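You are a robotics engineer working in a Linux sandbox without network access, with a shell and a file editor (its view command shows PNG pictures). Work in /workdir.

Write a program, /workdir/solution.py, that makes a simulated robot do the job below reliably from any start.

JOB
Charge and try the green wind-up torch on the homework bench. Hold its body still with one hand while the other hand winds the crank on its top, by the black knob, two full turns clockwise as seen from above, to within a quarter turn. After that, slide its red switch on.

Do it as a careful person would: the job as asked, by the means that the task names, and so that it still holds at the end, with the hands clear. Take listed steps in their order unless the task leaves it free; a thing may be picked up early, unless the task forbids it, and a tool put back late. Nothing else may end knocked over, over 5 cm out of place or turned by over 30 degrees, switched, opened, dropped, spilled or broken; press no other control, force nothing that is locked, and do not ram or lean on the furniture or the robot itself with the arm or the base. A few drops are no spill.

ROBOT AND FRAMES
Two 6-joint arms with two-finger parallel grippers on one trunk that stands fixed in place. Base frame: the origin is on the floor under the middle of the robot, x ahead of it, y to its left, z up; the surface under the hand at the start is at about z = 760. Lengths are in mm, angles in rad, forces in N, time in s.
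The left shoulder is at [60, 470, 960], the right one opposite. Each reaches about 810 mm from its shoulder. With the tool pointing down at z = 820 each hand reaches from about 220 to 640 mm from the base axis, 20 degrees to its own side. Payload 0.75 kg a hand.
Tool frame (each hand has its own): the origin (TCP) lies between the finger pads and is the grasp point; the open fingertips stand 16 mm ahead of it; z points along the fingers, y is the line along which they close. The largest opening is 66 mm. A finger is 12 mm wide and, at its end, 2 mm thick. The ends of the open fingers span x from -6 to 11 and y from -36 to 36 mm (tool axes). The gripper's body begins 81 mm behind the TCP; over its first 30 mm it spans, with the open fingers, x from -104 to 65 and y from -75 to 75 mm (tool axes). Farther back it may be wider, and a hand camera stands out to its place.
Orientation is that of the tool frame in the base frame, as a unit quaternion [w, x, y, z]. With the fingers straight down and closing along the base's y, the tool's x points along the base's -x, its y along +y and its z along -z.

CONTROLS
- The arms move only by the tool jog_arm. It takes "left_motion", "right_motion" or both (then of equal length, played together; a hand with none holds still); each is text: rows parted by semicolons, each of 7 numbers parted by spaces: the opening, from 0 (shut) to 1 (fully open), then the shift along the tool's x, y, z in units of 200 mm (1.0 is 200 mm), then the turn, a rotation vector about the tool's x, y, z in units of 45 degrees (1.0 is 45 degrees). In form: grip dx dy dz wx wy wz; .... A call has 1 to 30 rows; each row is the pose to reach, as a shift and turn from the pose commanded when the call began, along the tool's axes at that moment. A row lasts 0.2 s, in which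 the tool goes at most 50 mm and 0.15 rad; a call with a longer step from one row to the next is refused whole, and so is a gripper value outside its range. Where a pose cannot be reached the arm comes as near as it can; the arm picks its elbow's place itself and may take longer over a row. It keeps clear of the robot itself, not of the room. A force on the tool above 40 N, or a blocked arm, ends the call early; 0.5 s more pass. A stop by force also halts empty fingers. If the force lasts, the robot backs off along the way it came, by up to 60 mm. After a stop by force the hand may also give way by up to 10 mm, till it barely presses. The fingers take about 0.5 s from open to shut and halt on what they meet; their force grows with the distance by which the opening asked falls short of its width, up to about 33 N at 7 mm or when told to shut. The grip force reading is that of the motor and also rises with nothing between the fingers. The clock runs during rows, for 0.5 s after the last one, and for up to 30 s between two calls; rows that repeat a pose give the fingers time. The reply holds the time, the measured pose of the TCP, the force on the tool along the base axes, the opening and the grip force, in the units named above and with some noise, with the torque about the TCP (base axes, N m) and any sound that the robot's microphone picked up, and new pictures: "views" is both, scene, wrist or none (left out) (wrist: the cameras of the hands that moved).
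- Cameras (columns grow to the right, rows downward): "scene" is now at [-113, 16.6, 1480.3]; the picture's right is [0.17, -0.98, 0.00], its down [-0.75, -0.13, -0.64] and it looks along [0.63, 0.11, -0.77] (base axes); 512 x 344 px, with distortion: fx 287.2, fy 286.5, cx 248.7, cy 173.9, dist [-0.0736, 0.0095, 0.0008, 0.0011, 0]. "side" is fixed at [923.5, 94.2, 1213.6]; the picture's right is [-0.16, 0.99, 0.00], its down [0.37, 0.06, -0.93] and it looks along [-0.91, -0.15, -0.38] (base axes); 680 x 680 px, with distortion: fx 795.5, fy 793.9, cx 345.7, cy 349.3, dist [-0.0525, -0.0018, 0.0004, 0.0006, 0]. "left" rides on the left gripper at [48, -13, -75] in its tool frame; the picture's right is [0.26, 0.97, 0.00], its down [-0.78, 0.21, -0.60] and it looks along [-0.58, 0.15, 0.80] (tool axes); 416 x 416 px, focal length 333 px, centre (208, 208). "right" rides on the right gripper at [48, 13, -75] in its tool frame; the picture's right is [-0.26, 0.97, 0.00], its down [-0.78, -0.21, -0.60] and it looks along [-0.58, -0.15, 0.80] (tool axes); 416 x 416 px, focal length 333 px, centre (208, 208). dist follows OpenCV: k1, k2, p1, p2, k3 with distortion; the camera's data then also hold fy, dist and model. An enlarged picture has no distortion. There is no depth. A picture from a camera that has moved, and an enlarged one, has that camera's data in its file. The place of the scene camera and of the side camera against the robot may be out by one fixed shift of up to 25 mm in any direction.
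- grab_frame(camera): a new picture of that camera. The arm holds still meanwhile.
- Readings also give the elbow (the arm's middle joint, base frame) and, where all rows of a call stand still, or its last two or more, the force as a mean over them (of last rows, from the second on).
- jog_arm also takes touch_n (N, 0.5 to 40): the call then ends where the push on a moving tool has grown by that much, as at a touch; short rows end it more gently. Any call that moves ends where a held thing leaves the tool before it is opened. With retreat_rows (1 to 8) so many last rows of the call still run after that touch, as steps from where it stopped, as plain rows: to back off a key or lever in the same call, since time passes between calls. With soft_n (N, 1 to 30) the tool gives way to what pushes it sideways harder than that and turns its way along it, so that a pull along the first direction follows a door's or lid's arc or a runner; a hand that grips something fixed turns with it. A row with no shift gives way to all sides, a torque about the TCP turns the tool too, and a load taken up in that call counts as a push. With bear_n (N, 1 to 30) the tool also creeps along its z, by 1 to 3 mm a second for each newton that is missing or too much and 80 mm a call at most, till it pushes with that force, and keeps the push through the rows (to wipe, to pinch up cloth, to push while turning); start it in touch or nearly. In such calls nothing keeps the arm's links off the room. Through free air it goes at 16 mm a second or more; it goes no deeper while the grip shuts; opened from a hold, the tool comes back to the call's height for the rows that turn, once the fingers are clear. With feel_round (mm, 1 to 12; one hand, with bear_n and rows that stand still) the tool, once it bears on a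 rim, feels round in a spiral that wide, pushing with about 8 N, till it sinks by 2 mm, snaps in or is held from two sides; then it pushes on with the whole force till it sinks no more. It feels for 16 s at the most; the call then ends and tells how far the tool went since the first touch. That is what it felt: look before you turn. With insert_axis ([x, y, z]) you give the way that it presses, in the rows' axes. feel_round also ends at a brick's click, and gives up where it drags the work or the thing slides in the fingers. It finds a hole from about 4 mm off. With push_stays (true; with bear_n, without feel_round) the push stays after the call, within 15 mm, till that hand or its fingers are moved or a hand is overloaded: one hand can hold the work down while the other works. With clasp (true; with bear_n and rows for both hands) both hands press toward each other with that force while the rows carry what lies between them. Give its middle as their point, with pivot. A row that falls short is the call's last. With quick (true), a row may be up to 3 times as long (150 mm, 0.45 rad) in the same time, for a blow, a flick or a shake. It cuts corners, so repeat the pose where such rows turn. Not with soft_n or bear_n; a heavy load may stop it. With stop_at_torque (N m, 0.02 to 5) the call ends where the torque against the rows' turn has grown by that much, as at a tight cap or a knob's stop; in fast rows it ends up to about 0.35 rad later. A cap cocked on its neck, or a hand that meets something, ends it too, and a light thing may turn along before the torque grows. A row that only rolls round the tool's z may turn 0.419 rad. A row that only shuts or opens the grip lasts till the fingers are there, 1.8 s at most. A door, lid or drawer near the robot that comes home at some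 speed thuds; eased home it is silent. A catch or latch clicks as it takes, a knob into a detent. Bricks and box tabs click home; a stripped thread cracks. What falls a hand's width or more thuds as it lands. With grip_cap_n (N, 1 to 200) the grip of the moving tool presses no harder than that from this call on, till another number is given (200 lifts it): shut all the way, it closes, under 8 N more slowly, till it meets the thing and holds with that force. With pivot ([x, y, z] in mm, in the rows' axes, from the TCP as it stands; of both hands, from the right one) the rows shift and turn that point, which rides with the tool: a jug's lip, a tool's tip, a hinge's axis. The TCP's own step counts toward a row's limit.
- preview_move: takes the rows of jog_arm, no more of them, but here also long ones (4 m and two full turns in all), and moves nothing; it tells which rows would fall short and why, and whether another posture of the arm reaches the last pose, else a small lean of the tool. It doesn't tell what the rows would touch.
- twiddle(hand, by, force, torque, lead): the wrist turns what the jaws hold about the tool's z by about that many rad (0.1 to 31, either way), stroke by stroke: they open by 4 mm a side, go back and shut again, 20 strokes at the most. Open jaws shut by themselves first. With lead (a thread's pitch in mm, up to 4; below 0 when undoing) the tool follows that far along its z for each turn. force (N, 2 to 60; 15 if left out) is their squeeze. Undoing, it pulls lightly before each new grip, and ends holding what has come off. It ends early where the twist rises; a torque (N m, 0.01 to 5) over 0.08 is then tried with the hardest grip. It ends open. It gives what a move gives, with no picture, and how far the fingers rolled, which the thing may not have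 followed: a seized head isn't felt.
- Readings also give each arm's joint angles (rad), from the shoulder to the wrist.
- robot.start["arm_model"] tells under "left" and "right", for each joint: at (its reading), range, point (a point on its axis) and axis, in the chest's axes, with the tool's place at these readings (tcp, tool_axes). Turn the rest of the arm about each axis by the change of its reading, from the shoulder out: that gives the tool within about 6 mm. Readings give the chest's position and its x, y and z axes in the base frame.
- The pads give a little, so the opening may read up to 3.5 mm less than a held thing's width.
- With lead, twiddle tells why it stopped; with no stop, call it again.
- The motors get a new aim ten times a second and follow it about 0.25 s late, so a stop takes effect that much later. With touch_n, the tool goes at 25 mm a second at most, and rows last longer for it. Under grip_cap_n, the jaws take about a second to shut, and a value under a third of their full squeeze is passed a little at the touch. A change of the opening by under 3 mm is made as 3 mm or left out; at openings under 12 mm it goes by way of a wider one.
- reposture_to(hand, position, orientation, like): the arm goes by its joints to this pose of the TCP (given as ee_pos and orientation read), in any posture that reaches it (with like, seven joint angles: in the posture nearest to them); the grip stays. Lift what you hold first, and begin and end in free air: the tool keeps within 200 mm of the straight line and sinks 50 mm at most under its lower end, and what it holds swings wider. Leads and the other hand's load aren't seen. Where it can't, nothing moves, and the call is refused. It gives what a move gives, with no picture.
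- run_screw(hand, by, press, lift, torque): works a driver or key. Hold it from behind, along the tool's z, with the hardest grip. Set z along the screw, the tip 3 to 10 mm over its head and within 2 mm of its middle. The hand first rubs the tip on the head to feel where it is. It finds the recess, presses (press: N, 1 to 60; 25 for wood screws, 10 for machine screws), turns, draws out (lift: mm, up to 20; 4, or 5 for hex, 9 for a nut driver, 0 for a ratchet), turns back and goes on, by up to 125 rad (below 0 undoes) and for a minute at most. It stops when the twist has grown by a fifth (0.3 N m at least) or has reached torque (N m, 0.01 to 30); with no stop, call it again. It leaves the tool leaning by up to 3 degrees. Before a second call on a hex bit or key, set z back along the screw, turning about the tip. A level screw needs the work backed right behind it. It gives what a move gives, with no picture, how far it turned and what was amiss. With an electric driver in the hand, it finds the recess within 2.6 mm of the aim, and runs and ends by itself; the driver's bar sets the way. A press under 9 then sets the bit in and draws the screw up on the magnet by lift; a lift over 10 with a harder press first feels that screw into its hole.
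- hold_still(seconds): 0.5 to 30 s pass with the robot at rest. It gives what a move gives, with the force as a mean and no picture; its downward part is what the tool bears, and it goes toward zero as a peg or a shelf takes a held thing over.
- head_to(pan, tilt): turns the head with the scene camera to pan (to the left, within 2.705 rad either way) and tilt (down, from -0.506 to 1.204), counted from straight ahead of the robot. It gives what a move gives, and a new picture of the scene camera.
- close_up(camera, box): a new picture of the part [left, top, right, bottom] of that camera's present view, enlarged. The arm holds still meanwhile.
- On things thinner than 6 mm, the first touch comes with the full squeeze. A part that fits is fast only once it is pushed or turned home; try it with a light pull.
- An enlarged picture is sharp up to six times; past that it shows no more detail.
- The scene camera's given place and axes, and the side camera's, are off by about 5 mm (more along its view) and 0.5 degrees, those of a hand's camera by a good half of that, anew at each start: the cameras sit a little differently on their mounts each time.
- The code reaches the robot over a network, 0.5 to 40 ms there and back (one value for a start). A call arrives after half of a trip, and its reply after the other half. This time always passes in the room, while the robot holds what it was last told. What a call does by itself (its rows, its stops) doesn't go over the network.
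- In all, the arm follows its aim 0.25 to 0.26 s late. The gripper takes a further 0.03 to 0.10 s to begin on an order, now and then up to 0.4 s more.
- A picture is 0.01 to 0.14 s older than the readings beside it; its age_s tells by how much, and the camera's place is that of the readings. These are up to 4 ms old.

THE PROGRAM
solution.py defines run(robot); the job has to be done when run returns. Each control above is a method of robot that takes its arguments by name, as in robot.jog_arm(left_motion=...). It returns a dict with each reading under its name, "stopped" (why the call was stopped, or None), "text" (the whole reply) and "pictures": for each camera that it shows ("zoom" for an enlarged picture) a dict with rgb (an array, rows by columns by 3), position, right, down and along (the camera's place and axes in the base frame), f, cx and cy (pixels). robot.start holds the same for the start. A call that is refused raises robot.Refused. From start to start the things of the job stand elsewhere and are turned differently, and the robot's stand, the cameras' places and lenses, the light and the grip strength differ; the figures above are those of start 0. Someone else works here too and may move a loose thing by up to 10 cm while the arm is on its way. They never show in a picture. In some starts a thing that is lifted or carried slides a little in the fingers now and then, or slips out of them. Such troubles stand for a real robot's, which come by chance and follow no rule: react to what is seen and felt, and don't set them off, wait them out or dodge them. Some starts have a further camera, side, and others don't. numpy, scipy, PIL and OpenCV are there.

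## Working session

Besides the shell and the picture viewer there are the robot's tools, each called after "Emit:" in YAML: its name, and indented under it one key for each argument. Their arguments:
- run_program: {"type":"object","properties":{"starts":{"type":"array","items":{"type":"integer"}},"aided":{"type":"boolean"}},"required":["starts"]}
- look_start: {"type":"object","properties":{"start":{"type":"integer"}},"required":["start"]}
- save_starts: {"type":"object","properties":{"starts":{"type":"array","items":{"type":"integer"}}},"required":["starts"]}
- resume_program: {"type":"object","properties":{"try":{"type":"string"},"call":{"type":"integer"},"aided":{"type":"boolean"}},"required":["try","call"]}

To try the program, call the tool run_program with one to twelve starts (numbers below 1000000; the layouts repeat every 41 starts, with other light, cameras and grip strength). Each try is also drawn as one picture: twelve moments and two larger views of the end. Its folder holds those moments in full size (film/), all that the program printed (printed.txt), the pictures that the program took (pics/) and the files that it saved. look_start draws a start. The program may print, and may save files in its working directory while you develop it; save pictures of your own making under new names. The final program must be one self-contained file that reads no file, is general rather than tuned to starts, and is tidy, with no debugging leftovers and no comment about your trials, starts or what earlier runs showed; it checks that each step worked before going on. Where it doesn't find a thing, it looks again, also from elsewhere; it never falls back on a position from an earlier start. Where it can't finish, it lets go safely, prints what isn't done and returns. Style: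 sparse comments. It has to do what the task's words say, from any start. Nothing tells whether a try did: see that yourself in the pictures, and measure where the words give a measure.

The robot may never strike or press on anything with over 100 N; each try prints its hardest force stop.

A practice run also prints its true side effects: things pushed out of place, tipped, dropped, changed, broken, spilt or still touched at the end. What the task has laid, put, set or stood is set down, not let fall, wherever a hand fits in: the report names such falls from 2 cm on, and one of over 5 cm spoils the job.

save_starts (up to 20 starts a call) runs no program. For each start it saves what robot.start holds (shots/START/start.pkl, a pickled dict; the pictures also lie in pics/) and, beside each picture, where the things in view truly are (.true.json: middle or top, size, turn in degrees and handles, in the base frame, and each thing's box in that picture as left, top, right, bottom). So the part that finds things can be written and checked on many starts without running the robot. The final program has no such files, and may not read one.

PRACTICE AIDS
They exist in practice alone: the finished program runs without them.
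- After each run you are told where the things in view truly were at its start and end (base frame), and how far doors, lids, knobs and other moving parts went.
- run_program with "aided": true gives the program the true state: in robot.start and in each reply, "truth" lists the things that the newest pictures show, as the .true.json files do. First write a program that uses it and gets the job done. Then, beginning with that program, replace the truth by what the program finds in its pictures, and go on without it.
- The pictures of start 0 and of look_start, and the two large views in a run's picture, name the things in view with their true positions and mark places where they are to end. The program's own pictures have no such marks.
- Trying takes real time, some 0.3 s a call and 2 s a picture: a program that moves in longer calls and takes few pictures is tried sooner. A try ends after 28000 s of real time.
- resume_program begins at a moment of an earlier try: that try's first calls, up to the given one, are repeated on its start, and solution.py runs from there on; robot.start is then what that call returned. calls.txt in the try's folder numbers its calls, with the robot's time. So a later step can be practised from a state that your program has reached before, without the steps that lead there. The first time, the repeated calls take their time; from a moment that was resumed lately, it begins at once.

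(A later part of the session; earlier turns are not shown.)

```bash
cd /workdir; wc -l src/*.py dev/*.py; cat src/10_geometry.py src/20_vision.py
```

```text
  194 src/10_geometry.py
  302 src/20_vision.py
  166 src/25_plan.py
  142 src/30_arms.py
  197 src/40_job.py
   11 dev/a1.py
   68 dev/base.py
   18 dev/col.py
   25 dev/e1.py
   22 dev/e2.py
   25 dev/e3.py
   40 dev/e4.py
   28 dev/feas.py
   17 dev/feas2.py
   56 dev/fitfinger.py
   94 dev/fitmodel.py
   57 dev/hooks.py
   18 dev/kin0.py
   13 dev/mont.py
   21 dev/rect.py
   26 dev/tp.py
   10 dev/tp2.py
   22 dev/tv.py
   23 dev/tv2.py
   12 dev/tv3.py
 1607 total
"""Wind the torch's crank two turns clockwise while holding its body, then slide its switch on.

Lengths are in mm, angles in rad. Poses are 4 x 4 matrices. The torch's frame lies on the bench
under its middle, with x from the lens to the crank end.
"""
import itertools

import cv2
import numpy as np
from scipy.spatial import ConvexHull
from scipy.spatial.transform import Rotation

BENCH = 760.0
HANDS = {"left": -1, "right": 1}
OTHER = {"left": "right", "right": "left"}
rad = np.radians


class Unfinished(Exception):
    """The job cannot be carried on."""


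# ---------------------------------------------------------------- poses

def turn(x=0.0, y=0.0, z=0.0):
    return Rotation.from_rotvec([x, y, z]).as_matrix()


def rotvec(matrix):
    return Rotation.from_matrix(matrix[:3, :3]).as_rotvec()


def pose(rotation=np.eye(3), position=(0, 0, 0)):
    result = np.eye(4)
    result[:3, :3], result[:3, 3] = rotation, position
    return result


def raised(frame, height):
    return pose(position=(0, 0, height)) @ frame


def apply(frame, points):
    return np.asarray(points) @ np.swapaxes(frame[..., :3, :3], -1, -2) + frame[..., None, :3, 3]


def lying(x, y, yaw):
    """The frame, or a stack of frames, of something flat on the bench."""
    frame = np.tile(np.eye(4), np.broadcast(x, y, yaw).shape + (1, 1))
    frame[..., 0, 0] = frame[..., 1, 1] = np.cos(yaw)
    frame[..., 0, 1], frame[..., 1, 0] = -np.sin(yaw), np.sin(yaw)
    frame[..., 0, 3], frame[..., 1, 3], frame[..., 2, 3] = x, y, BENCH
    return frame


def heading(frame):
    return np.arctan2(frame[..., 1, 0], frame[..., 0, 0])


def levelled(frame):
    return lying(frame[0, 3], frame[1, 3], heading(frame))


def wrap(angle):
    return (angle + np.pi) % (2 * np.pi) - np.pi


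def apart(a, b):
    return np.linalg.norm(a[:3, 3] - b[:3, 3]), np.linalg.norm(rotvec(a[:3, :3].T @ b[:3, :3]))


def line(a, b, step=20.0, angle=0.08):
    """Evenly spaced poses after a, up to b."""
    way, spin = b[:3, 3] - a[:3, 3], rotvec(a[:3, :3].T @ b[:3, :3])
    count = max(1, int(np.ceil(max(np.linalg.norm(way) / step, np.linalg.norm(spin) / angle))))
    return [pose(a[:3, :3] @ turn(*(spin * s)), a[:3, 3] + way * s) for s in np.arange(1, count + 1) / count]


# ---------------------------------------------------------------- arm kinematics

SHOULDER = np.array([60.0, -470.0, 960.0])
UPPER_ARM, ELBOW_BEND, FOREARM, WRIST = 305.85, 0.196, 300.0, 199.7


def forward(hand, q):
    swing = turn(z=q[0])
    forearm = swing @ turn(y=q[1] + q[2])
    tool = forearm @ turn(z=q[3]) @ turn(y=q[4]) @ turn(z=q[5])
    elbow = SHOULDER * [1, HANDS[hand], 1] + UPPER_ARM * (swing @ turn(y=q[1] + ELBOW_BEND))[:, 2]
    return pose(tool, elbow + FOREARM * forearm[:, 2] + WRIST * tool[:, 2])


def inverse(hand, tool):
    """Joint angles for a pose or a stack of poses, elbow up and wrist bent down."""
    tool = np.asarray(tool)
    x, y, z = np.moveaxis(tool[..., :3, 3] - WRIST * tool[..., :3, 2] - SHOULDER * [1, HANDS[hand], 1], -1, 0)
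    swing, chord, span = np.arctan2(y, x), np.arctan2(np.hypot(x, y), z), np.sqrt(x * x + y * y + z * z)
    upper = chord - np.arccos(np.clip((UPPER_ARM**2 + span**2 - FOREARM**2) / (2 * UPPER_ARM * span), -1, 1))
    lower = chord + np.arccos(np.clip((FOREARM**2 + span**2 - UPPER_ARM**2) / (2 * FOREARM * span), -1, 1))
    along = np.stack([np.cos(swing) * np.sin(lower), np.sin(swing) * np.sin(lower), np.cos(lower)], -1)
    across = np.stack([-np.sin(swing), np.cos(swing), 0 * swing], -1)
    m = np.stack([np.cross(across, along), across, along], -2) @ tool[..., :3, :3]
    return np.stack([swing, upper - ELBOW_BEND, lower - upper + ELBOW_BEND, np.arctan2(m[..., 1, 2], m[..., 0, 2]),
                     np.arccos(np.clip(m[..., 2, 2], -1, 1)), np.arctan2(m[..., 2, 1], -m[..., 2, 0])], -1)


def joint_room(q):
    """Roughly the angle left before a joint's end, the stretched arm or the straight wrist."""
    q = np.moveaxis(q, -1, 0)
    return np.min([1.7 - abs(q[0]), 1.17 - q[1], 0.6 * (q[2] - 0.3), 2.9 - q[2], 0.7 * (2.95 - abs(q[3])),
                   0.7 * (q[4] - 0.15), 2.12 - q[4], 0.7 * (2.95 - abs(q[5]))], 0)


# ---------------------------------------------------------------- shapes

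def ball(count):
    k = np.arange(count) + 0.5
    z = 1 - 2 * k / count
    return np.c_[np.sqrt(1 - z * z) * np.cos(2.4 * k), np.sqrt(1 - z * z) * np.sin(2.4 * k), z]


def corners(*spans):
    return np.array(list(itertools.product(*spans)), float)


def rounded_box(centre, half, radius, count):
    """Surface points, each with its normal."""
    normals = ball(count)
    return np.stack([centre + np.sign(normals) * (np.array(half) - radius) + radius * normals, normals])


def cylinder(radius, low, high, rounding):
    normals = ball(600)
    outward = normals * [1, 1, 0] / np.linalg.norm(normals[:, :2], axis=1, keepdims=True)
    heights = np.where(normals[:, 2:] > 0, high - rounding, low + rounding)
    return np.stack([outward * (radius - rounding) + heights * [0, 0, 1] + rounding * normals, normals])


def moved(frame, shape):
    return np.stack([apply(frame, shape[0]), shape[1] @ frame[:3, :3].T])


BODY_WIDTH, BODY_TOP = 55.0, 45.0
PIVOT, THROW, KNOB_WIDTH, KNOB_TOP = np.array([38.5, 0.0, 0.0]), 35.0, 16.0, 88.0
SWITCH, SWITCH_HALF, SWITCH_TRAVEL = np.array([-43.8, -4.0, 50.7]), (4.0, 6.9, 5.9), 14.0
SHAPES = {"body": rounded_box((8.5, 0, 22.5), (74.9, 27.3, 22.4), 12.0, 1500),
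          "head": moved(pose(turn(y=np.pi / 2), (0, 0, 22.5)), cylinder(21.1, -83.7, -64.0, 1.0)),
          "switch": rounded_box(SWITCH, SWITCH_HALF, 2.0, 300),
          "knob": moved(pose(position=(THROW, 0, 0)), cylinder(KNOB_WIDTH / 2, 60.0, KNOB_TOP, 1.0)),
          "lever": rounded_box((16, 0, 57), (22, 5.5, 2), 0.5, 60),
          "hub": cylinder(8.0, 55.0, 59.0, 0.5)}


def knob_at(crank):
    return PIVOT + THROW * np.array([np.cos(crank), np.sin(crank), 0])


def part_frame(name, crank, slide):
    if name in ("knob", "lever", "hub"):
        return pose(turn(z=crank), PIVOT)
    return pose(position=(slide * (name == "switch"), 0, 0))


def torch_parts(frame, crank, slide):
    return {name: moved(frame @ part_frame(name, crank, slide), shape) for name, shape in SHAPES.items()}


PAD = np.array([4.0, 0.0, 10.0])
HAND_BLOCKS = [corners((-30, 30), (-77, 77), (-106, -81)), corners((-35, 35), (-35, 35), (-230, -100)),
               corners((45, 65), (-23, 23), (-92, -70)),
               np.array([[x, y, z] for x, z in ((-104, -108), (-93, -92), (-30, -110), (-61, -142)) for y in (-23, 23)])]


def finger(side, gap):
    outline = np.array([[-0.9, -0.4, 15.5], [8.9, -0.4, 15.5], [-0.9, 1.1, 15.5], [8.9, 1.1, 15.5],
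                        [-20.9, 5.0, -40.5], [24.0, 5.0, -40.5], [-17.0, 28.4, -40.5], [19.2, 28.4, -40.5]])
    return (outline + [0, gap / 2, 0]) * [1, side, 1]


def finger_root(side, gap):
    return (corners((-24, 28), (5, 27), (-81, -40)) + [0, gap / 2, 0]) * [1, side, 1]


def hand_parts(gap):
    return [part(side, gap) for part in (finger, finger_root) for side in (-1, 1)] + HAND_BLOCKS


def grip_pose(point, pointing, tilt, pad=PAD):
    """Tool pose with the pads at the point, the fingers tilted towards a direction and the camera above them."""
    rotation = turn(z=pointing) @ turn(y=np.pi - tilt) @ turn(z=np.pi)
    return pose(rotation, np.asarray(point) - rotation @ pad)



# ---------------------------------------------------------------- pictures

def is_green(c):
    return (c[..., 1] > 1.05 * c[..., 0] + 2) & (c[..., 1] > 1.3 * c[..., 2]) & (c[..., 1] > 25)


def is_red(c):
    return (c[..., 0] > 1.9 * c[..., 1] + 10) & (c[..., 0] > 1.9 * c[..., 2]) & (c[..., 0] > 60)


def is_wood(c):
    r, g, b = np.moveaxis(c, -1, 0)
    return (r > 1.08 * g) & (r < 1.65 * g) & (g > 1.16 * b) & (g < 2.6 * b) & (r > 65)


def is_black(c):
    return (c.max(-1) < 75) & ~is_green(c)


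def is_grey(c):
    return (c.max(-1) - c.min(-1) < 10 + 0.2 * c.max(-1)) & ~is_green(c)


def is_dull(c):
    return is_black(c) | is_grey(c) & (c.max(-1) < 140)


# For each colour: its test, the channel weights that set it off, and the least step at an edge.
GREEN, RED = (is_green, (-1.0, 1.3, -0.3), 16), (is_red, (1.0, -1.0, 0.0), 30)
BLACK, METAL = (is_dull, (-0.6, -0.6, 0.9), 18), (is_grey, (-0.3, -0.7, 1.0), 16)
FINGER = (is_black, (-0.5, -0.5, 0.0), 25)
# For each part: its colour, and the parts that may lie in front of it.
LOOKS = {"body": (GREEN, ("head", "switch", "knob", "lever", "hub")), "switch": (RED, ("knob", "lever", "hub")),
         "head": (BLACK, ("body", "switch", "knob")), "knob": (BLACK, ()), "lever": (METAL, ("knob", "hub"))}


class View:
    """An undistorted picture, its camera, and the pixels that the robot's hands hide."""

    def __init__(self, picture):
        rgb = np.ascontiguousarray(picture["rgb"])
        self.focal = np.array([picture["f"], picture.get("fy") or picture["f"]])
        self.centre = np.array([picture["cx"], picture["cy"]])
        if picture.get("dist") is not None:
            matrix = np.array([[self.focal[0], 0, self.centre[0]], [0, self.focal[1], self.centre[1]], [0, 0, 1]])
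            rgb = cv2.undistort(rgb, matrix, np.array(picture["dist"], float))
        self.rgb = rgb.astype(np.float32)
        axes = np.array([picture["right"], picture["down"], picture["along"]]).T
        self.camera = pose(Rotation.from_matrix(axes).as_matrix(), picture["position"])
        self.hidden = np.zeros(rgb.shape[:2], bool)

    def depth(self, points):
        return (points - self.camera[:3, 3]) @ self.camera[:3, 2]

    def project(self, points):
        local = (points - self.camera[:3, 3]) @ self.camera[:3, :3]
        return local[..., :2] / np.maximum(local[..., 2:], 5.0) * self.focal + self.centre

    def ground(self, pixel, height):
        ray = self.camera[:3, :3] @ np.append((pixel - self.centre) / self.focal, 1)
        return self.camera[:3, 3] + ray * (height - self.camera[2, 3]) / min(ray[2], -1e-3)

    def sample(self, pixels, image=None, outside=0):
        image = self.rgb if image is None else image.astype(np.float32)
        maps = np.clip(pixels, -9, 9999).astype(np.float32)
        return cv2.remap(image, maps[..., 0], maps[..., 1], cv2.INTER_LINEAR, borderValue=(outside,) * 3)

    def region(self, points, grow=0):
        mask = np.zeros(self.hidden.shape, np.uint8)
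        if (self.depth(points) > 5).any():
            hull = cv2.convexHull(np.round(self.project(points)).astype(np.int32))
            cv2.fillConvexPoly(mask, hull, 1)
            if grow >= 1:
                cv2.polylines(mask, [hull], True, 1, 2 * int(min(grow, 60)))
        return mask > 0

    def hide(self, points, margin):
        self.hidden |= self.region(points, margin * self.focal[0] / max(self.depth(points).mean(), 40))

    def facing(self, shape):
        """A glossy part's points without the sides seen at a grazing angle, which mirror the bench."""
        points, normals = shape
        sight = self.camera[:3, 3] - points
        return points[(normals[:, 2] > 0) | ((sight * normals).sum(1) > 0.25 * np.linalg.norm(sight, axis=1))]

    def outline(self, points, spacing):
        """Points along a convex part's silhouette, with their pixels and outward normals."""
        points = points[self.depth(points) > 15]
        if len(points) < 4:
            return np.zeros((0, 3)), np.zeros((0, 2)), np.zeros((0, 2))
        order = cv2.convexHull(self.project(points).astype(np.float32), returnPoints=False)[:, 0]
        ring = points[np.append(order, order[0])]
        pixels, depth = self.project(ring), self.depth(ring)
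        sides = np.diff(pixels, axis=0)
        lengths = np.linalg.norm(sides, axis=1) + 1e-9
        ends = np.cumsum(lengths)
        marks = np.arange(spacing / 2, ends[-1], spacing)
        i = np.searchsorted(ends, marks)
        share = 1 - (ends[i] - marks) / lengths[i]
        share = share / depth[i + 1] / (share / depth[i + 1] + (1 - share) / depth[i])
        spots = ring[i] + share[:, None] * (ring[i + 1] - ring[i])
        return spots, self.project(spots), sides[i][:, ::-1] * [1, -1] / lengths[i, None]

    def edges(self, points, colour, reach, spacing, covered):
        """Where a part's silhouette really runs: model points, found pixels, normals, and how many were sought."""
        spots, pixels, normals = self.outline(points, spacing)
        if len(spots):
            free = self.sample(pixels[:, None] + np.array([-3, 0, 3])[:, None] * normals[:, None], covered, 1).max(1) == 0
            spots, pixels, normals = spots[free], pixels[free], normals[free]
        if not len(spots):
            return spots, pixels, normals, 0
        test, weights, least = colour
        steps = np.arange(-reach - 4, reach + 4.1, 0.5)
        places = pixels[:, None] + steps[:, None] * normals[:, None]
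        colours, blocked = self.sample(places), self.sample(places, self.hidden, 1) > 0
        level, inside = colours @ np.array(weights), test(colours)
        drop = level[:, :-6] - level[:, 6:]
        beyond = ~inside[:, 14:-2] & ~inside[:, 16:] | (level[:, 2:-14] - level[:, 14:-2] > 1.6 * least)
        fits = inside[:, :-16] & inside[:, 2:-14] & beyond & (drop[:, 5:-5] > least)
        fits &= ~blocked[:, :-16] & ~blocked[:, 16:]
        score = fits * drop[:, 5:-5] * (1 - 0.3 * abs(steps[8:-8]) / reach)
        window = score.argmax(1)[:, None] + np.arange(11)
        peak = np.take_along_axis(drop, window, 1)
        peak = np.maximum(peak - 0.6 * peak.max(1, keepdims=True), 0) + 1e-9
        offset = (peak * steps[window + 3]).sum(1) / peak.sum(1)
        found = score.max(1) > 0
        return spots[found], (pixels + offset[:, None] * normals)[found], normals[found], len(spots)


def solve(misfit, start, mean, spread, scale):
    """Robust least squares with a Gaussian prior; gives the values, their covariance and the last misfits."""
    values = np.array(start, float)
    for _ in range(4):
        errors = misfit(values)
        slope = np.stack([(misfit(values + 0.01 * step) - errors) / 0.01 for step in np.eye(len(values))], 1)
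        weights = 1 / (1 + (errors / scale) ** 2) / max(scale, 1.0) ** 2
        normal = slope.T @ (slope * weights[:, None]) + np.diag(1 / spread**2)
        values -= np.linalg.solve(normal, slope.T @ (errors * weights) + (values - mean) / spread**2)
    return values, np.linalg.inv(normal), misfit(values)


def mount_offset(view, tool, gap):
    """How far a hand's camera sits off its nominal place (tool axes), from the outline of the open fingers."""
    fingers = [finger(side, gap) for side in (-1, 1)]
    covered = np.zeros(view.hidden.shape, bool)
    covered[int(0.8 * len(covered)):] = True
    best, best_count = None, 0
    for start in ((0, 0, 0), (2, 0, 3), (-2, 0, -3), (0, 3, 0), (0, -3, 0)):
        offset = np.array(start, float)
        for reach in (16, 9, 5, 3):
            found = [view.edges(apply(tool, f - offset), FINGER, reach, 5, covered) for f in fingers]
            spots, pixels, normals = (np.concatenate([f[k] for f in found]) for k in range(3))
            spots = spots + tool[:3, :3] @ offset

            def misfit(values):
                return ((view.project(spots - tool[:3, :3] @ values) - pixels) * normals).sum(1)

            offset, _, errors = solve(misfit, offset, 0, np.full(3, 3.0), max(reach / 4, 0.7))
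        count = (abs(errors) < 1).sum()
        if count > max(best_count, 0.45 * sum(f[3] for f in found)) and abs(offset).max() < 12:
            best, best_count = offset, count
    return best


class Sighting:
    """The torch as one picture shows it: its frame, the crank's angle and the switch's travel."""

    def __init__(self, frame, crank, slide):
        self.frame, self.crank, self.slide = frame, crank, slide
        self.matched, self.sought = dict.fromkeys(LOOKS, 0), dict.fromkeys(LOOKS, 0)
        self.doubt = np.full(8, np.inf)

    def shows(self, part, least, share):
        return self.matched[part] >= max(least, share * self.sought[part])

    def shows_crank(self):
        return self.matched["knob"] + self.matched["lever"] >= 10 and self.doubt[6] < 5

    def sound(self):
        switch_fits = self.sought["switch"] < 12 or self.shows("switch", 0, 0.3)
        return self.shows("body", 20, 0.55) and switch_fits and self.doubt[:2].max() < 3


def fit_outline(view, guess, slack, reaches):
    """Fit the torch's silhouettes to a picture.

    slack: how far the guess may be off in height (mm), tilt and crank angle (degrees) and switch travel (mm).
    """
    middle = np.array([0.0, 0.0, 35.0])
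    anchor = apply(guess.frame, middle)[0]
    spread = np.array([25, 25, slack[0], slack[1], slack[1], 12, min(slack[2], 20), slack[3]], float)

    def state(v):
        rotation = guess.frame[:3, :3] @ turn(*rad(v[3:6]))
        frame = pose(rotation, anchor + guess.frame[:3, :3] @ v[:3] - rotation @ middle)
        return frame, guess.crank + rad(v[6]), guess.slide + v[7]

    def place(name, frame, crank, slide):
        return frame @ part_frame(name, crank, slide)

    values = np.zeros(8)
    for reach in reaches:
        now = state(values)
        parts, found = torch_parts(*now), {}
        regions = {name: view.region(shape[0], 2) for name, shape in parts.items()}
        for name, (colour, covers) in LOOKS.items():
            covered = np.any([view.hidden] + [regions[other] for other in covers], 0)
            spots, *edges = view.edges(view.facing(parts[name]), colour, reach, 6 if name == "body" else 4, covered)
            found[name] = apply(np.linalg.inv(place(name, *now)), spots), *edges

        def misfit(v):
            trial = state(v)
            return np.concatenate([((view.project(apply(place(name, *trial), spots)) - pixels) * normals).sum(1)
                                   for name, (spots, pixels, normals, _) in found.items()])

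        values, covariance, errors = solve(misfit, values, 0, spread, max(reach / 4, 0.8))
    result = Sighting(*state(values))
    result.doubt = np.sqrt(np.diag(covariance))
    for name, part_errors in zip(found, np.split(errors, np.cumsum([len(f[0]) for f in found.values()]))):
        result.matched[name], result.sought[name] = int((abs(part_errors) < 1.8).sum()), found[name][3]
    return result


def rough_frames(view, near, reach, yaws, slide):
    """The likeliest flat poses of the torch near a place, by matching its silhouette in a plan view."""
    cell, height, half = 2.5, BENCH + 35, 56
    more = int(reach / cell)
    seen = ~view.hidden * 1.0
    green, black, red = (test(view.rgb) * seen for test in (is_green, is_black, is_red))
    evidence = {"body": green - 0.8 * (seen - green) + 0.5 * black, "switch": 4 * red - green, "head": 0.6 * black - green}
    axis = np.arange(-half - more, half + more + 1) * cell
    grid = np.stack(np.broadcast_arrays(near[0] + axis[None], near[1] + axis[:, None], height), -1)
    plans = {name: view.sample(view.project(grid), image) for name, image in evidence.items()}
    eye, results = view.camera[:3, 3], []
    for yaw in yaws:
        parts, shapes = torch_parts(lying(near[0], near[1], yaw), 0, slide), {}
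        for name in evidence:
            rays = parts[name][0] - eye
            plan = (eye + rays * (height - eye[2]) / np.minimum(rays[:, 2:], -10))[:, :2] - near[:2]
            hull = cv2.convexHull(np.round(plan / cell + half).astype(np.int32))
            shapes[name] = cv2.fillConvexPoly(np.zeros((2 * half + 1,) * 2, np.float32), hull, 1)
        shapes["head"] *= 1 - shapes["body"]
        shapes["body"] *= 1 - shapes["switch"]
        score = sum(cv2.matchTemplate(plans[name], shapes[name], cv2.TM_CCORR) for name in evidence)
        _, value, _, (i, j) = cv2.minMaxLoc(score)
        results.append((value, lying(near[0] + (i - more) * cell, near[1] + (j - more) * cell, yaw)))
    return [frame for _, frame in sorted(results, key=lambda r: -r[0])]


def rough_crank(view, frame):
    """The angle at which the picture best shows a bare lever and a black knob."""
    angles = rad(np.arange(0, 360, 4))
    lever = corners(np.linspace(11, 27, 6), (-2.5, 0, 2.5), (59,))
    knob = corners(THROW + np.array([-4, 0, 4]), (-4, 0, 4), (76, 82, 88))
    coloured = is_green(view.rgb) | is_wood(view.rgb)
    bare = np.where(view.hidden, 0.5, ~coloured)
    black = np.where(view.hidden, 0.5, 0.5 * is_dull(view.rgb) + 0.5 * ~coloured)
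    frames = np.array([frame @ pose(turn(z=a), PIVOT) for a in angles])
    score = sum(view.sample(view.project(apply(frames, dots)), image, 0.5).mean(1)
                for dots, image in ((lever, bare), (knob, black)))
    offsets = wrap(angles - angles[score.argmax()])
    return angles[score.argmax()] + offsets[(score >= score.max() - 0.03) & (abs(offsets) < 0.4)].mean()


def rough_slide(view, frame):
    """The travel at which the picture best shows the red switch."""
    travels = np.arange(-3, SWITCH_TRAVEL + 3.1, 0.5)
    top = SWITCH + corners((-3, -1, 1, 3), (-4, 0, 4), (SWITCH_HALF[2],))
    score = view.sample(view.project(apply(frame, top + travels[:, None, None] * [1, 0, 0])), is_red(view.rgb)).mean(1)
    return travels[score >= score.max() - 0.05].mean()


def search(view, guess, reach, yaws, slack):
    """Find the torch around a guess; None if no pose there matches the picture."""
    first = rough_frames(view, guess.frame[:3, 3], reach, heading(guess.frame) + yaws, guess.slide)
    starts = [first[0]] + [f for f in first if abs(wrap(heading(f) - heading(first[0]))) > 2][:1]
    best = None
    for start in starts:
        frame = rough_frames(view, start[:3, 3], 20, heading(start) + rad(np.arange(-8, 9, 4)), guess.slide)[0]
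        seen = Sighting(frame, guess.crank, guess.slide)
        for reaches in ((14, 8, 5), (8, 5, 3, 3)):
            crank = rough_crank(view, seen.frame) if slack[2] > 30 else guess.crank
            slide = rough_slide(view, seen.frame) if slack[3] > 3 else guess.slide
            seen = fit_outline(view, Sighting(seen.frame, crank, slide), slack, reaches)
        if seen.sound() and (best is None or sum(seen.matched.values()) > sum(best.matched.values())):
            best = seen
    return best


def green_places(view):
    """Bench positions of the green patches that are large enough to be the torch, largest first."""
    green = cv2.morphologyEx(is_green(view.rgb).astype(np.uint8), cv2.MORPH_CLOSE, np.ones((3, 3), np.uint8))
    _, _, stats, centres = cv2.connectedComponentsWithStats(green)
    places = []
    for area, centre in zip(stats[1:, cv2.CC_STAT_AREA], centres[1:]):
        place = view.ground(centre, BENCH + 30)
        size = area * (view.depth(place) / view.focal[0]) ** 2
        if 1200 < size < 25000 and np.hypot(*place[:2]) < 1100:
            places.append((size, place))
    return [place for _, place in sorted(places, key=lambda p: -p[0])]
```

```bash
cd /workdir; cat src/25_plan.py src/30_arms.py
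```

```text
# ---------------------------------------------------------------- where and how to take the torch

HOVER, NEAR, LIFT = 100.0, 45.0, 12.0
FRONT_GRIP = grip_pose((-42, 0, 22), 0, rad(40))
REAR_GRIP = grip_pose((62, 0, 22), np.pi, rad(40))
SWITCH_FACE = SWITCH[0] - SWITCH_HALF[0]


def knob_grip(crank):
    return grip_pose(knob_at(crank) + [0, 0, 76], np.pi, rad(40))


def thumb(x, height):
    """Shut fingers with their leading edge at x and their lowest corner at a height over the body."""
    return grip_pose((x, SWITCH[1], BODY_TOP + height + 4), 0, rad(25), np.array([8.9, 0, 15.5]))


def vantage(grip):
    """A pose above a grip from which the hand's camera sees the torch between the fingers."""
    sight = grip[:3, :3] @ [44, 0, -85]
    back = sight[:2] * min(HOVER / sight[2], 110 / np.linalg.norm(sight[:2]))
    return pose(position=(*back, HOVER)) @ grip


FRONT_POSES = [FRONT_GRIP, vantage(FRONT_GRIP), thumb(SWITCH_FACE - 8, 0), thumb(SWITCH_FACE + 18, 0)]
REAR_POSES = [REAR_GRIP, vantage(REAR_GRIP)] + [knob_grip(a) for a in rad(np.arange(0, 360, 45))]
UPRIGHT_GRIPS = [grip_pose((0, 0, 22), pointing, 0) for pointing in (0, np.pi)]
YAWS = rad([15, 45, 70, 80, 90, 100, 110, 135, 165])
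PLACES = lying(*corners(range(320, 541, 15), range(-180, 181, 20), np.r_[YAWS, -YAWS]).T)


def reach_room(hand, frames, poses):
    return joint_room(inverse(hand, frames[:, None] @ np.array(poses))).min(1)


def front_hand(frame):
    return "right" if heading(frame) > 0 else "left"


def work_room(frames):
    """The joint room that the tightest step of the job leaves, for each place of the torch."""
    rooms = [np.minimum(reach_room(hand, frames, FRONT_POSES), reach_room(OTHER[hand], frames, REAR_POSES))
             for hand in ("right", "left")]
    return np.where(heading(frames) > 0, *rooms)


def misses_crank(grip, crank, margin=7.0):
    """Whether the open hand can come straight down to a grip without meeting the crank."""
    parts = torch_parts(np.eye(4), crank, 0)
    dots = np.vstack([parts["knob"][0, ::10], parts["hub"][0, ::20], parts["lever"][0]])
    dots = np.vstack([dots - [0, 0, drop] for drop in (0, 12, 24, 36)])
    local = apply(np.linalg.inv(grip), dots)
    faces = [ConvexHull(part).equations for part in hand_parts(66)]
    return all((local @ f[:, :3].T + f[:, 3]).max(1).min() > margin for f in faces)


def carrying_grips(crank):
    grips = [grip_pose((x, 0, 22), pointing, rad(tilt)) for x in (-45, -25, -5, 62)
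             for pointing in (0, np.pi) for tilt in range(-30, 51, 10)]
    return [grip for grip in grips if misses_crank(grip, crank)]


class Bench:
    """A plan of the bench top from the scene camera: distances to its edge, to paper and to standing things."""
    CELL = 5.0
    SLAB = 22.0  # The slab's front face looks like so much more of its top.

    def __init__(self, view, sighting):
        self.origin = np.array([100.0, -900.0])
        x, y = np.meshgrid(np.arange(170) * self.CELL, np.arange(360) * self.CELL)
        pixels = view.project(np.stack([x + self.origin[0], y + self.origin[1], np.full(x.shape, BENCH)], -1))
        parts = torch_parts(sighting.frame, sighting.crank, 0).values()
        own = view.sample(pixels, np.any([view.region(shape[0], 4) for shape in parts], 0)) > 0
        colours = view.sample(pixels)
        wood, light = is_wood(colours), colours.sum(-1)
        usual = np.median(light[wood])
        nearby = (self.distance(own) < 220) | (np.hypot(x + self.origin[0] - 450, y + self.origin[1]) < 420)
        lit = self.patches((wood & nearby & (light > 0.8 * usual)) | own, 7)
        top = self.filled([np.vstack([c for c in lit if cv2.contourArea(c) > 300])], x.shape)
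        white = (colours.min(-1) > 0.3 * usual) & (colours[..., 2] > 0.8 * colours[..., 0])
        paper = self.filled([c for c in self.patches(white, 1) if cv2.contourArea(c) > 120], x.shape)
        self.to_edge = self.distance(~top) - self.distance(top) - self.SLAB
        self.to_paper = self.distance(paper)
        flat = wood | own | white | (light > 1.1 * usual) | (self.to_paper < 8)
        self.to_things = self.distance(~flat & (self.to_edge > 0))

    @staticmethod
    def patches(mask, least):
        mask = cv2.morphologyEx(mask.astype(np.uint8), cv2.MORPH_OPEN, np.ones((least, least), np.uint8))
        return cv2.findContours(mask, cv2.RETR_EXTERNAL, cv2.CHAIN_APPROX_SIMPLE)[0]

    @staticmethod
    def filled(contours, shape):
        mask = np.zeros(shape, np.uint8)
        for contour in contours:
            cv2.fillConvexPoly(mask, cv2.convexHull(contour), 1)
        return mask > 0

    def distance(self, mask):
        return self.CELL * np.minimum(cv2.distanceTransform((~mask).astype(np.uint8), cv2.DIST_L2, 5), 200)

    def lack(self, plan, frames, points, wanted):
        """By how much the worst of some points falls short of a wanted distance, for each frame."""
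        cells = np.round((apply(frames, points)[..., :2] - self.origin) / self.CELL).astype(int)
        i, j = np.moveaxis(np.clip(cells, 0, np.array(plan.shape[::-1]) - 1), -1, 0)
        return np.maximum(wanted - plan[j, i], 0).max(-1)

    def hazard(self, frames):
        """The cost of the torch lying at these places."""
        axis = corners(np.linspace(-60, 60, 5), (0,), (0,))
        return (0.002 * self.lack(self.to_edge, frames, np.zeros((1, 3)), 85)
                + 0.02 * self.lack(self.to_edge, frames, np.zeros((1, 3)), 45)
                + 0.005 * self.lack(self.to_edge, frames, axis, 25)
                + 0.01 * self.lack(self.to_things, frames, axis, 50))

    def crowding(self, frames, grips):
        """The cost of the hand's low parts coming near standing things or the robot's deck."""
        parts = hand_parts(66)
        dots = np.vstack([(part[:, None] + part[None]).reshape(-1, 3) / 2 for part in parts])
        dots = np.unique(np.round(np.vstack([apply(grip, dots) for grip in grips]) / 15), axis=0) * 15
        dots = dots[dots[:, 2] < 100]
        deck = np.maximum(205 - apply(frames, dots)[..., 0], 0).max(-1)
        return 0.004 * self.lack(self.to_things, frames, dots, 30) + 0.01 * deck

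    def fitness(self, frames):
        """How well the job can be done with the torch at these places."""
        on_paper = self.lack(self.to_paper, frames, corners(np.linspace(-70, 70, 5), (0,), (0,)), 45)
        return (np.minimum(work_room(frames), 0.24) - self.hazard(frames) - 0.002 * on_paper
                - self.crowding(frames, [FRONT_GRIP, REAR_GRIP]))


def way_between(start, goals, shares):
    """Frames on the straight way from the start to a goal, or to each of a stack of goals."""
    x, y = (start[k, 3] + (goals[..., k, 3, None] - start[k, 3]) * shares for k in (0, 1))
    return lying(x, y, heading(start) + wrap(heading(goals) - heading(start))[..., None] * shares)


def plan_carry(bench, torch, choices):
    """The best of some (hand, grip) choices with its goal, as (score, hand, grip, goal), or None.

    A goal is a good place for the job or, failing that, one where the torch can be gripped anew.
    """
    fitness = bench.fitness(PLACES)
    regrip = np.max([reach_room(hand, PLACES, [grip]) for hand in HANDS for grip in UPRIGHT_GRIPS], 0)
    worth = np.maximum(fitness, fitness.max() - 0.18 + np.minimum(regrip - 0.25, 0) - bench.hazard(PLACES))
    goals, worth = PLACES[worth > fitness.max() - 0.3], worth[worth > fitness.max() - 0.3]
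    ways = way_between(torch, goals, np.linspace(0, 1, 7))
    worth -= bench.hazard(ways).mean(1) + 0.0001 * np.linalg.norm(goals[:, :3, 3] - torch[:3, 3], axis=1)
    worth -= 0.02 * abs(wrap(heading(goals) - heading(torch)))
    best = None
    for hand, grip in choices:
        most = min(reach_room(hand, torch[None], [grip, raised(grip, HOVER), vantage(grip)])[0], 0.15)
        if most < 0.01:
            continue
        angles = inverse(hand, ways @ grip)
        room = np.minimum(joint_room(angles).min(1), reach_room(hand, goals, [raised(grip, HOVER)]))
        usable = (room > 0.005) & (abs(np.diff(angles, axis=1)).max((1, 2)) < 1.5)
        awkward = 0.0007 * abs(apply(grip, PAD)[0, 0]) + 0.15 * max(-grip[2, 0], 0)
        score = np.where(usable, worth + np.minimum(room, most) - awkward, -np.inf)
        picks = np.argsort(-score)[:60]
        score = score[picks] - bench.crowding(ways[picks], [grip]).max(1)
        if score.max() > (best[0] if best else -np.inf):
            best = score.max(), hand, grip, goals[picks[score.argmax()]]
    return best


# ---------------------------------------------------------------- arms

# Joint reading minus command while a joint turns up (first row) or down; refined as the arm moves.
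LAG = np.array([[-4, -12, -8, -4, -2, -8], [4, 26, 9, 4, 9, 8]]) / 1000
LAG_RANGE = np.array([10, 18, 14, 16, 16, 16]) / 1000


class Rig:
    """The robot with its newest readings."""

    def __init__(self, robot):
        self.robot, self.reading = robot, robot.start
        self.arms = {hand: Arm(self, hand) for hand in HANDS}

    def view(self, picture, camera):
        """A picture with its camera where it really is and the hands blanked out."""
        view = View(picture)
        if camera in self.arms:
            arm = self.arms[camera]
            view.camera = arm.tool() @ pose(position=arm.mount) @ np.linalg.inv(arm.read()) @ view.camera
        for hand, arm in self.arms.items():
            parts = hand_parts(arm.gap())
            for points in parts[:4] if hand == camera else parts:
                view.hide(apply(arm.tool(), points), 0.8 if hand == camera else 4)
        return view

    def photo(self, camera):
        return self.view(self.robot.grab_frame(camera=camera)["pictures"][camera], camera)

    def scene(self, pan, tilt):
        self.reading = self.robot.head_to(pan=pan, tilt=tilt)
        return self.view(self.reading["pictures"]["scene"], "scene")

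    def zoom(self, scene, place):
        half = np.array([60, 40])
        middle = np.clip(scene.project(place), half, np.array(scene.hidden.shape[::-1]) - half)
        box = [int(value) for value in np.r_[middle - half, middle + half]]
        return self.view(self.robot.close_up(camera="scene", box=box)["pictures"]["zoom"], "scene")


class Arm:
    """One arm. The poses that it takes and gives are where the fingers really are, as far as is known."""

    def __init__(self, rig, hand):
        self.rig, self.hand = rig, hand
        self.aim, self.opening = self.read(), 1.0
        self.lag = LAG.copy()
        self.twist, self.offset, self.mount = np.eye(3), np.zeros(3), np.zeros(3)

    def read(self):
        w, x, y, z = self.rig.reading[self.hand + "_orientation"]
        return pose(Rotation.from_quat([x, y, z, w]).as_matrix(), self.rig.reading[self.hand + "_ee_pos"])

    def gap(self):
        return self.rig.reading[self.hand + "_finger_gap"]

    def joints(self):
        side = HANDS[self.hand]
        return np.delete(self.rig.reading[self.hand + "_joint angles"], 2) * [side, 1, 1, side, 1, side]

    def tool(self):
        read = self.read()
        return pose(self.twist @ read[:3, :3], read[:3, 3] + self.offset)

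    def joints_for(self, tool):
        return inverse(self.hand, pose(self.twist.T @ tool[:3, :3], tool[:3, 3] - self.offset))

    def correct(self, tool):
        """Note where the hand really is."""
        read = self.read()
        self.twist, self.offset = tool[:3, :3] @ read[:3, :3].T, tool[:3, 3] - read[:3, 3]

    def send(self, aims, **options):
        """Command poses as they are; False if the robot stopped short."""
        aims = [p for a, b in zip([self.aim] + aims, aims) for p in line(a, b, 45, 0.14)]
        for first in range(0, len(aims), 30):
            steps = [np.linalg.inv(self.aim) @ aim for aim in aims[first:first + 30]]
            rows = [np.r_[self.opening, step[:3, 3] / 200, rotvec(step) / rad(45)] for step in steps]
            text = "; ".join(" ".join(f"{value:.5f}" for value in row) for row in rows)
            reply = self.rig.reading = self.rig.robot.jog_arm(**{self.hand + "_motion": text}, **options)
            if reply["stopped"] or "out of reach" in reply["text"]:
                self.aim = self.read()
                return False
            self.aim = self.aim @ steps[-1]
        return True

    def drive(self, path, free=True):
        """Follow joint angles, leading each joint by its friction."""
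        now, command = self.joints(), inverse(self.hand, self.aim)
        way, aims = np.zeros(6), []
        for angles in path:
            moving = abs(angles - now) > 0.0015
            way = np.where(moving, np.sign(angles - now), way)
            now = np.where(moving, angles, now)
            command = np.where(way == 0, command, angles - np.where(way > 0, *self.lag))
            aims.append(forward(self.hand, command))
        done = self.send(aims)
        if done and free:
            trailing = np.clip(self.joints() - command, LAG - LAG_RANGE, LAG + LAG_RANGE)
            self.lag = np.where([way > 0, way < 0], trailing, self.lag)
        return done

    def swing(self, target):
        """Go to a pose joint by joint, through free air."""
        start, end = self.joints(), self.joints_for(target)
        count = int(np.ceil(max(abs(end - start) * [14, 14, 14, 9, 9, 9]))) + 3
        shares = (1 - np.cos(np.pi * np.arange(1, count + 1) / count)) / 2
        return self.drive([start + (end - start) * share for share in shares])

    def move(self, target, step=12.0, free=True):
        return self.drive([self.joints_for(p) for p in line(self.tool(), target, step, step / 200)], free)

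    def settle(self, target, tolerance=1.5):
        """Take up what friction left over; gives the distance that remains."""
        for _ in range(3):
            distance, angle = apart(self.tool(), target)
            if distance < tolerance and angle < 0.02 or not self.drive([self.joints_for(target)] * 2):
                break
        return apart(self.tool(), target)[0]

    def grip(self, gap, force=200):
        self.opening = gap / 66
        self.send([self.aim] * 3, grip_cap_n=force)
        return self.gap()

    def brace(self, depth):
        """Bear down a little, with every joint midway in its friction so that it resists both ways."""
        self.send([raised(forward(self.hand, self.joints() - self.lag.mean(0)), -depth)] * 2)

    def rise(self, height):
        """Go straight up until the fingers are at least so high over the bench."""
        lacking = BENCH + height - self.tool()[2, 3]
        if lacking > 5:
            self.move(raised(self.tool(), lacking), 15)

    def park(self):
        place = pose(turn(y=np.pi), (300, -380 * HANDS[self.hand], 1080))
        if apart(self.tool(), place)[0] > 40:
            self.rise(130)
            self.swing(place)
```

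```bash
cd /workdir; cat src/40_job.py dev/hooks.py dev/mk.sh
```

```text
# ---------------------------------------------------------------- the job

ANY_YAW, SAME_YAW = rad(np.arange(0, 360, 10)), rad(np.arange(-20, 21, 10))
HEAD_POSES = [(0.0, 0.85), (-0.5, 0.8), (0.5, 0.8), (0.0, 0.6), (0.0, 1.05), (-1.0, 0.85), (1.0, 0.85)]
WINDING = rad(720)
KNOB_SQUEEZE = 12


class Job:
    def __init__(self, robot):
        self.rig = Rig(robot)
        self.arms = self.rig.arms
        self.to_do = ["hold the torch and wind its crank two turns", "slide the switch on"]
        self.scene = self.bench = self.torch = self.crank = self.slide = None
        self.holder = None

    def do(self):
        self.prepare()
        front, rear = self.take_hold()
        self.wind(front, rear)
        self.to_do.pop(0)
        self.switch_on(front, rear)
        self.to_do.pop(0)

    def prepare(self):
        for hand, arm in self.arms.items():
            offset = mount_offset(View(self.rig.robot.start["pictures"][hand]), arm.read(), arm.gap())
            arm.park()
            if offset is None:
                offset = mount_offset(View(self.rig.robot.grab_frame(camera=hand)["pictures"][hand]), arm.read(), arm.gap())
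            if offset is not None:
                arm.mount = offset

    # ---- looking

    def survey(self):
        """Find the torch and map the bench with the head camera, the hands out of the way."""
        for arm in self.arms.values():
            arm.park()
        for pan, tilt in HEAD_POSES:
            self.scene = self.rig.scene(pan, tilt)
            for place in green_places(self.scene)[:3]:
                seen = search(self.rig.zoom(self.scene, place), Sighting(lying(*place[:2], 0), 0, 0), 45, ANY_YAW, (1, 0.3, 360, 8))
                if seen:
                    self.torch, self.crank, self.slide = levelled(seen.frame), seen.crank, 0
                    self.bench = Bench(self.scene, seen)
                    return
        raise Unfinished("the torch is not in sight")

    def sight(self, arm, reach, slack):
        """Look for the torch with a hand's camera, and bring the hand's and the torch's place into agreement."""
        seen = search(self.rig.photo(arm.hand), Sighting(self.torch, self.crank, self.slide), reach + 20, SAME_YAW, slack)
        if seen is None or apart(levelled(seen.frame), self.torch)[0] > reach:
            return None
        if self.holder is None:
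            self.torch = levelled(seen.frame)
        arm.correct(self.torch @ np.linalg.inv(seen.frame) @ arm.tool())
        if seen.shows_crank():
            self.crank += wrap(seen.crank - self.crank)
        return seen

    def inspect(self, arm, grip):
        arm.rise(110)
        arm.swing(self.torch @ vantage(grip))
        return self.sight(arm, 45, (8, 3, 4, 0.5))

    # ---- gripping

    def descend(self, arm, grip, heights=(80, 38)):
        """Lower the open hand to a grip; False if the torch is no longer there or something is in the way."""
        for height in heights:
            arm.move(self.torch @ raised(grip, height))
            if not self.sight(arm, 12, (3, 1, 4, 0.5)):
                return False
        arm.settle(self.torch @ raised(grip, heights[-1]), 2.5)
        return arm.move(self.torch @ grip, 8) and arm.settle(self.torch @ grip) < 6

    def grasp(self, arm, grip):
        if self.descend(arm, grip) and abs(arm.grip(0) - BODY_WIDTH + 1.5) < 4:
            return True
        self.release(arm)
        return False

    def release(self, arm):
        if arm.opening < 1:
            arm.grip(66)
        if self.holder is arm:
            self.holder = None
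        arm.rise(110)

    def carry(self, arm, grip, goal):
        """Move the gripped torch just above the bench to a goal and set it down."""
        count = int(max(np.array(apart(self.torch, goal)) / [12, 0.06])) + 2
        way = way_between(self.torch, goal, np.arange(1, count + 1) / count)
        arm.move(self.torch @ raised(grip, LIFT), 6, free=False)
        for first in range(0, count, 10):
            done = arm.drive([arm.joints_for(frame @ raised(grip, LIFT)) for frame in way[first:first + 10]], free=False)
            if not done or arm.gap() < BODY_WIDTH - 10:
                break
        self.torch = levelled(arm.tool() @ np.linalg.inv(grip))
        arm.move(self.torch @ raised(grip, -3), 4, free=False)
        self.release(arm)

    def take_hold(self):
        """Have one hand hold the front of the body, at a place where both hands can work."""
        lost = True
        for attempt in range(10):
            if lost:
                self.survey()
            surveyed, lost = self.torch if lost else None, True
            fitness = self.bench.fitness(self.torch[None])[0]
            good = fitness > self.bench.fitness(PLACES).max() - 0.08 - 0.02 * attempt
            if good and work_room(self.torch[None])[0] > 0.02:
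                hand, grip, goal = front_hand(self.torch), FRONT_GRIP, None
            else:
                plan = plan_carry(self.bench, self.torch, itertools.product(HANDS, carrying_grips(self.crank)))
                if plan is None:
                    raise Unfinished("the torch lies out of reach")
                _, hand, grip, goal = plan
            arm, other = self.arms[hand], self.arms[OTHER[hand]]
            other.park()
            if not self.inspect(arm, grip):
                continue
            if surveyed is not None:
                self.bench.origin += self.torch[:2, 3] - surveyed[:2, 3]
            if goal is not None:
                plan = plan_carry(self.bench, self.torch, [(hand, grip)])
                goal = plan and plan[3]
            if not self.grasp(arm, grip):
                continue
            self.holder = arm
            self.sight(arm, 12, (3, 1, 4, 0.5))
            if goal is None:
                arm.brace(10)
                return arm, other
            self.carry(arm, grip, goal)
            lost = False
        raise Unfinished("could not get hold of the torch")

    # ---- winding

    def wind(self, front, rear):
        seen = search(self.rig.zoom(self.scene, self.torch[:3, 3]), Sighting(self.torch, self.crank, 0), 45,
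                      SAME_YAW, (1, 0.3, 360, 0.5))
        if seen:
            self.torch = lying(*self.torch[:2, 3], heading(seen.frame))
        if not self.inspect(rear, raised(REAR_GRIP, 20)):
            raise Unfinished("lost sight of the crank")
        end = self.crank - WINDING
        if not self.descend(rear, knob_grip(self.crank), (32,)):
            raise Unfinished("no knob")
        rear.grip(0, KNOB_SQUEEZE)
        while self.crank > end + 0.01:
            angles = np.linspace(self.crank, max(self.crank - rad(90), end), 13)[1:]
            rear.drive([rear.joints_for(self.torch @ knob_grip(a)) for a in angles], free=False)
            self.crank = angles[-1]
            PEEK(self, front, rear)
        self.release(rear)

    # ---- the switch

    def switch_on(self, front, rear):
        if not (self.inspect(rear, REAR_GRIP) and self.grasp(rear, REAR_GRIP)):
            raise Unfinished("no rear grip")
        self.holder = rear
        rear.brace(10)
        self.release(front)
        for beyond in (4, 10, 18):
            start = thumb(SWITCH_FACE - 7, 0)
            front.move(self.torch @ raised(start, 50))
            seen = self.sight(front, 15, (3, 1, 4, 8))
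            if seen.slide > SWITCH_TRAVEL - 2:
                return
            front.grip(3)
            front.move(self.torch @ raised(start, 15), 8)
            front.settle(self.torch @ raised(start, 15))
            front.move(self.torch @ start, 4)
            PEEK(self, front, rear)
            front.move(self.torch @ thumb(SWITCH_FACE + SWITCH_TRAVEL + beyond, 0), 3, free=False)
            PEEK(self, front, rear)
            front.move(self.torch @ raised(start, 5), 8, free=False)
            front.move(self.torch @ raised(start, 30))
            front.grip(66)

    def let_go(self):
        for arm in sorted(self.arms.values(), key=lambda arm: arm is self.holder):
            self.release(arm)
            arm.park()


def run(robot):
    job = Job(robot)
    try:
        job.do()
    except (Unfinished, robot.Refused) as reason:
        print(f"Not done: {'; '.join(job.to_do)} ({reason}).")
    job.let_go()

# ======== development hooks
import pickle, time
np.set_printoptions(precision=1, suppress=True, linewidth=220)
LOG = []
def _draw(view, s, k=2):
    im = np.clip(view.rgb, 0, 255).astype(np.uint8)[..., ::-1].copy()
    im[view.hidden] = im[view.hidden] // 2 + np.array([50, 0, 50], np.uint8)
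    im = cv2.resize(im, None, fx=k, fy=k, interpolation=cv2.INTER_CUBIC)
    if s is not None:
        for n, P in torch_parts(s.frame, s.crank, s.slide).items():
            uv = view.project(view.facing(P))
            H = cv2.convexHull(np.round((uv * k + (k - 1) / 2) * 16).astype(np.int32))
            cv2.polylines(im, [H], True, (255, 255, 0), 1, cv2.LINE_AA, 4)
    return im
def _truth(reply):
    t = {x['name']: x for x in reply.get('truth') or []}
    out = ''
    if 'wind-up torch' in t:
        x = t['wind-up torch']; out += ' T %s yaw %s tilt %s' % (x['centre'], x['yaw'], x['tilt'])
    if 'torch crank' in t: out += ' crank %s' % t['torch crank']['now']
    if 'wind-up torch switch' in t: out += ' sw %s' % t['wind-up torch switch']['now']
    return out
_send = Arm.send
def send(self, aims, **o):
    r = _send(self, aims, **o); R = self.rig.reading
    extra = [l for l in R['text'].split('\n') if any(w in l for w in ('reach', 'sound', 'heard', 'stop', 'clear'))]
    print('  %s t=%.1f rows=%d tool=%s lag=%s F=%s gap=%.1f/%.1f %s %s%s' % (self.hand[0], R['t'], len(aims), self.tool()[:3, 3],
          (1000 * (self.joints() - inverse(self.hand, self.aim))).round().astype(int), R[self.hand + '_contact_force'], self.gap(), R[self.hand + '_grasp_force'], R['stopped'] or '', extra or '', _truth(R)))
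    return r
Arm.send = send
_search = search
def search(view, *a):
    t0 = time.process_time(); s = _search(view, *a); n = len(LOG)
    LOG.append((view.__dict__, a)); cv2.imwrite('fit%02d.jpg' % n, _draw(view, s, 1.5))
    if s is None: print('FIT', n, None)
    else: print('FIT', n, s.frame[:3, 3], 'yaw %.1f' % np.degrees(heading(s.frame)), 'tilt', np.degrees(s.frame[:2, 2]), 'crank %.1f slide %.1f' % (np.degrees(wrap(s.crank)), s.slide), list(s.matched.values()), list(s.sought.values()), s.doubt, '%.1fs' % (time.process_time() - t0))
    return s
_run = run
def run(robot):
    try: _run(robot)
    finally:
        for d, a in LOG: d['rgb'] = d['rgb'].astype(np.uint8)
        pickle.dump(LOG, open('log.pkl', 'wb'))
def PEEK(job, front, rear):
    r = job.rig.robot.grab_frame(camera='scene'); R = job.rig.reading
    print('    PEEK crank %.0f' % np.degrees(job.crank), 'rear err', apply(np.linalg.inv(job.torch), rear.tool()[:3, 3])[0] - knob_grip(job.crank)[:3, 3], 'front', apply(np.linalg.inv(job.torch), front.tool()[:3, 3])[0], R[front.hand + '_contact_force'], _truth(r))
    job.rig.robot.grab_frame(camera=(front if job.holder is rear else rear).hand)
for _name in ('survey', 'inspect', 'descend', 'grasp', 'release', 'carry', 'wind', 'switch_on', 'let_go', 'sight'):
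    def _wrap(name, f):
        def g(self, *a, **k):
            if name != 'sight': print('>>', name, *[x.hand for x in a if isinstance(x, Arm)], *['%s/%.0f/%.0f' % (x[:3, 3], np.degrees(heading(x)), np.degrees(np.arcsin(x[2, 0]))) for x in a if isinstance(x, np.ndarray)])
            r = f(self, *a, **k)
            if name == 'sight' and r: print('    corr', a[0].hand, a[0].offset, np.degrees(rotvec(a[0].twist)))
            return r
        return g
    if hasattr(Job, _name): setattr(Job, _name, _wrap(_name, getattr(Job, _name)))
cd /workdir; cat src/*.py dev/hooks.py > solution.py && python3 -B -c "import solution"
```

```bash
cd /workdir; ls runs/011_start1 runs/011_start1/pics | head -80; cat runs/011_start1/calls.txt | cut -c1-150 | head -60
```

```text
runs/011_start1:
calls.txt
film
film.png
fit00.jpg
fit01.jpg
fit02.jpg
fit03.jpg
fit04.jpg
fit05.jpg
fit06.jpg
fit07.jpg
fit08.jpg
fit09.jpg
fit10.jpg
fit11.jpg
log.pkl
pics
printed.txt
solution.py

runs/011_start1/pics:
000_left.json
000_left.png
000_right.json
000_right.png
000_scene.json
000_scene.png
000_side.json
000_side.png
004_scene.json
004_scene.png
005_zoom.json
005_zoom.png
008_right.json
008_right.png
010_right.json
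010_right.png
012_right.json
012_right.png
017_right.json
017_right.png
019_zoom.json
019_zoom.png
022_left.json
022_left.png
024_left.json
024_left.png
035_scene.json
035_scene.png
036_left.json
036_left.png
038_scene.json
038_scene.png
039_left.json
039_left.png
041_scene.json
041_scene.png
042_left.json
042_left.png
044_scene.json
044_scene.png
045_left.json
045_left.png
047_scene.json
047_scene.png
048_left.json
048_left.png
050_scene.json
050_scene.png
051_left.json
051_left.png
053_scene.json
053_scene.png
054_left.json
054_left.png
056_scene.json
056_scene.png
057_left.json
057_left.png
1 2.8 s jog_arm
2 5.9 s jog_arm
3 7.1 s head_to
4 7.1 s close_up
5 13.1 s jog_arm
6 13.1 s grab_frame
7 14.4 s jog_arm
8 14.4 s grab_frame
9 15.9 s jog_arm
10 15.9 s grab_frame
11 17.5 s jog_arm
12 18.4 s jog_arm
13 19.9 s jog_arm
14 20.0 s grab_frame
15 21.0 s jog_arm
16 21.0 s close_up
17 26.0 s jog_arm
18 26.0 s grab_frame
19 27.8 s jog_arm
20 27.9 s grab_frame
21 28.9 s jog_arm
22 29.8 s jog_arm
23 30.7 s jog_arm
24 32.0 s jog_arm
25 33.0 s jog_arm
26 33.9 s jog_arm
27 37.6 s jog_arm
28 40.5 s jog_arm
29 40.5 s grab_frame
30 40.5 s grab_frame
31 43.5 s jog_arm
32 43.5 s grab_frame
33 43.5 s grab_frame
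34 45.4 s jog_arm
35 45.4 s grab_frame
36 45.4 s grab_frame
37 48.3 s jog_arm
38 48.4 s grab_frame
39 48.4 s grab_frame
40 51.3 s jog_arm
41 51.3 s grab_frame
42 51.3 s grab_frame
43 54.2 s jog_arm
44 54.3 s grab_frame
45 54.3 s grab_frame
46 57.2 s jog_arm
47 57.2 s grab_frame
48 57.2 s grab_frame
49 60.3 s jog_arm
50 60.3 s grab_frame
51 60.3 s grab_frame
52 61.8 s jog_arm
53 62.7 s jog_arm
54 64.6 s jog_arm
55 64.6 s grab_frame
56 66.3 s jog_arm
57 66.3 s grab_frame
58 67.8 s jog_arm
59 67.8 s grab_frame
60 68.8 s jog_arm
```

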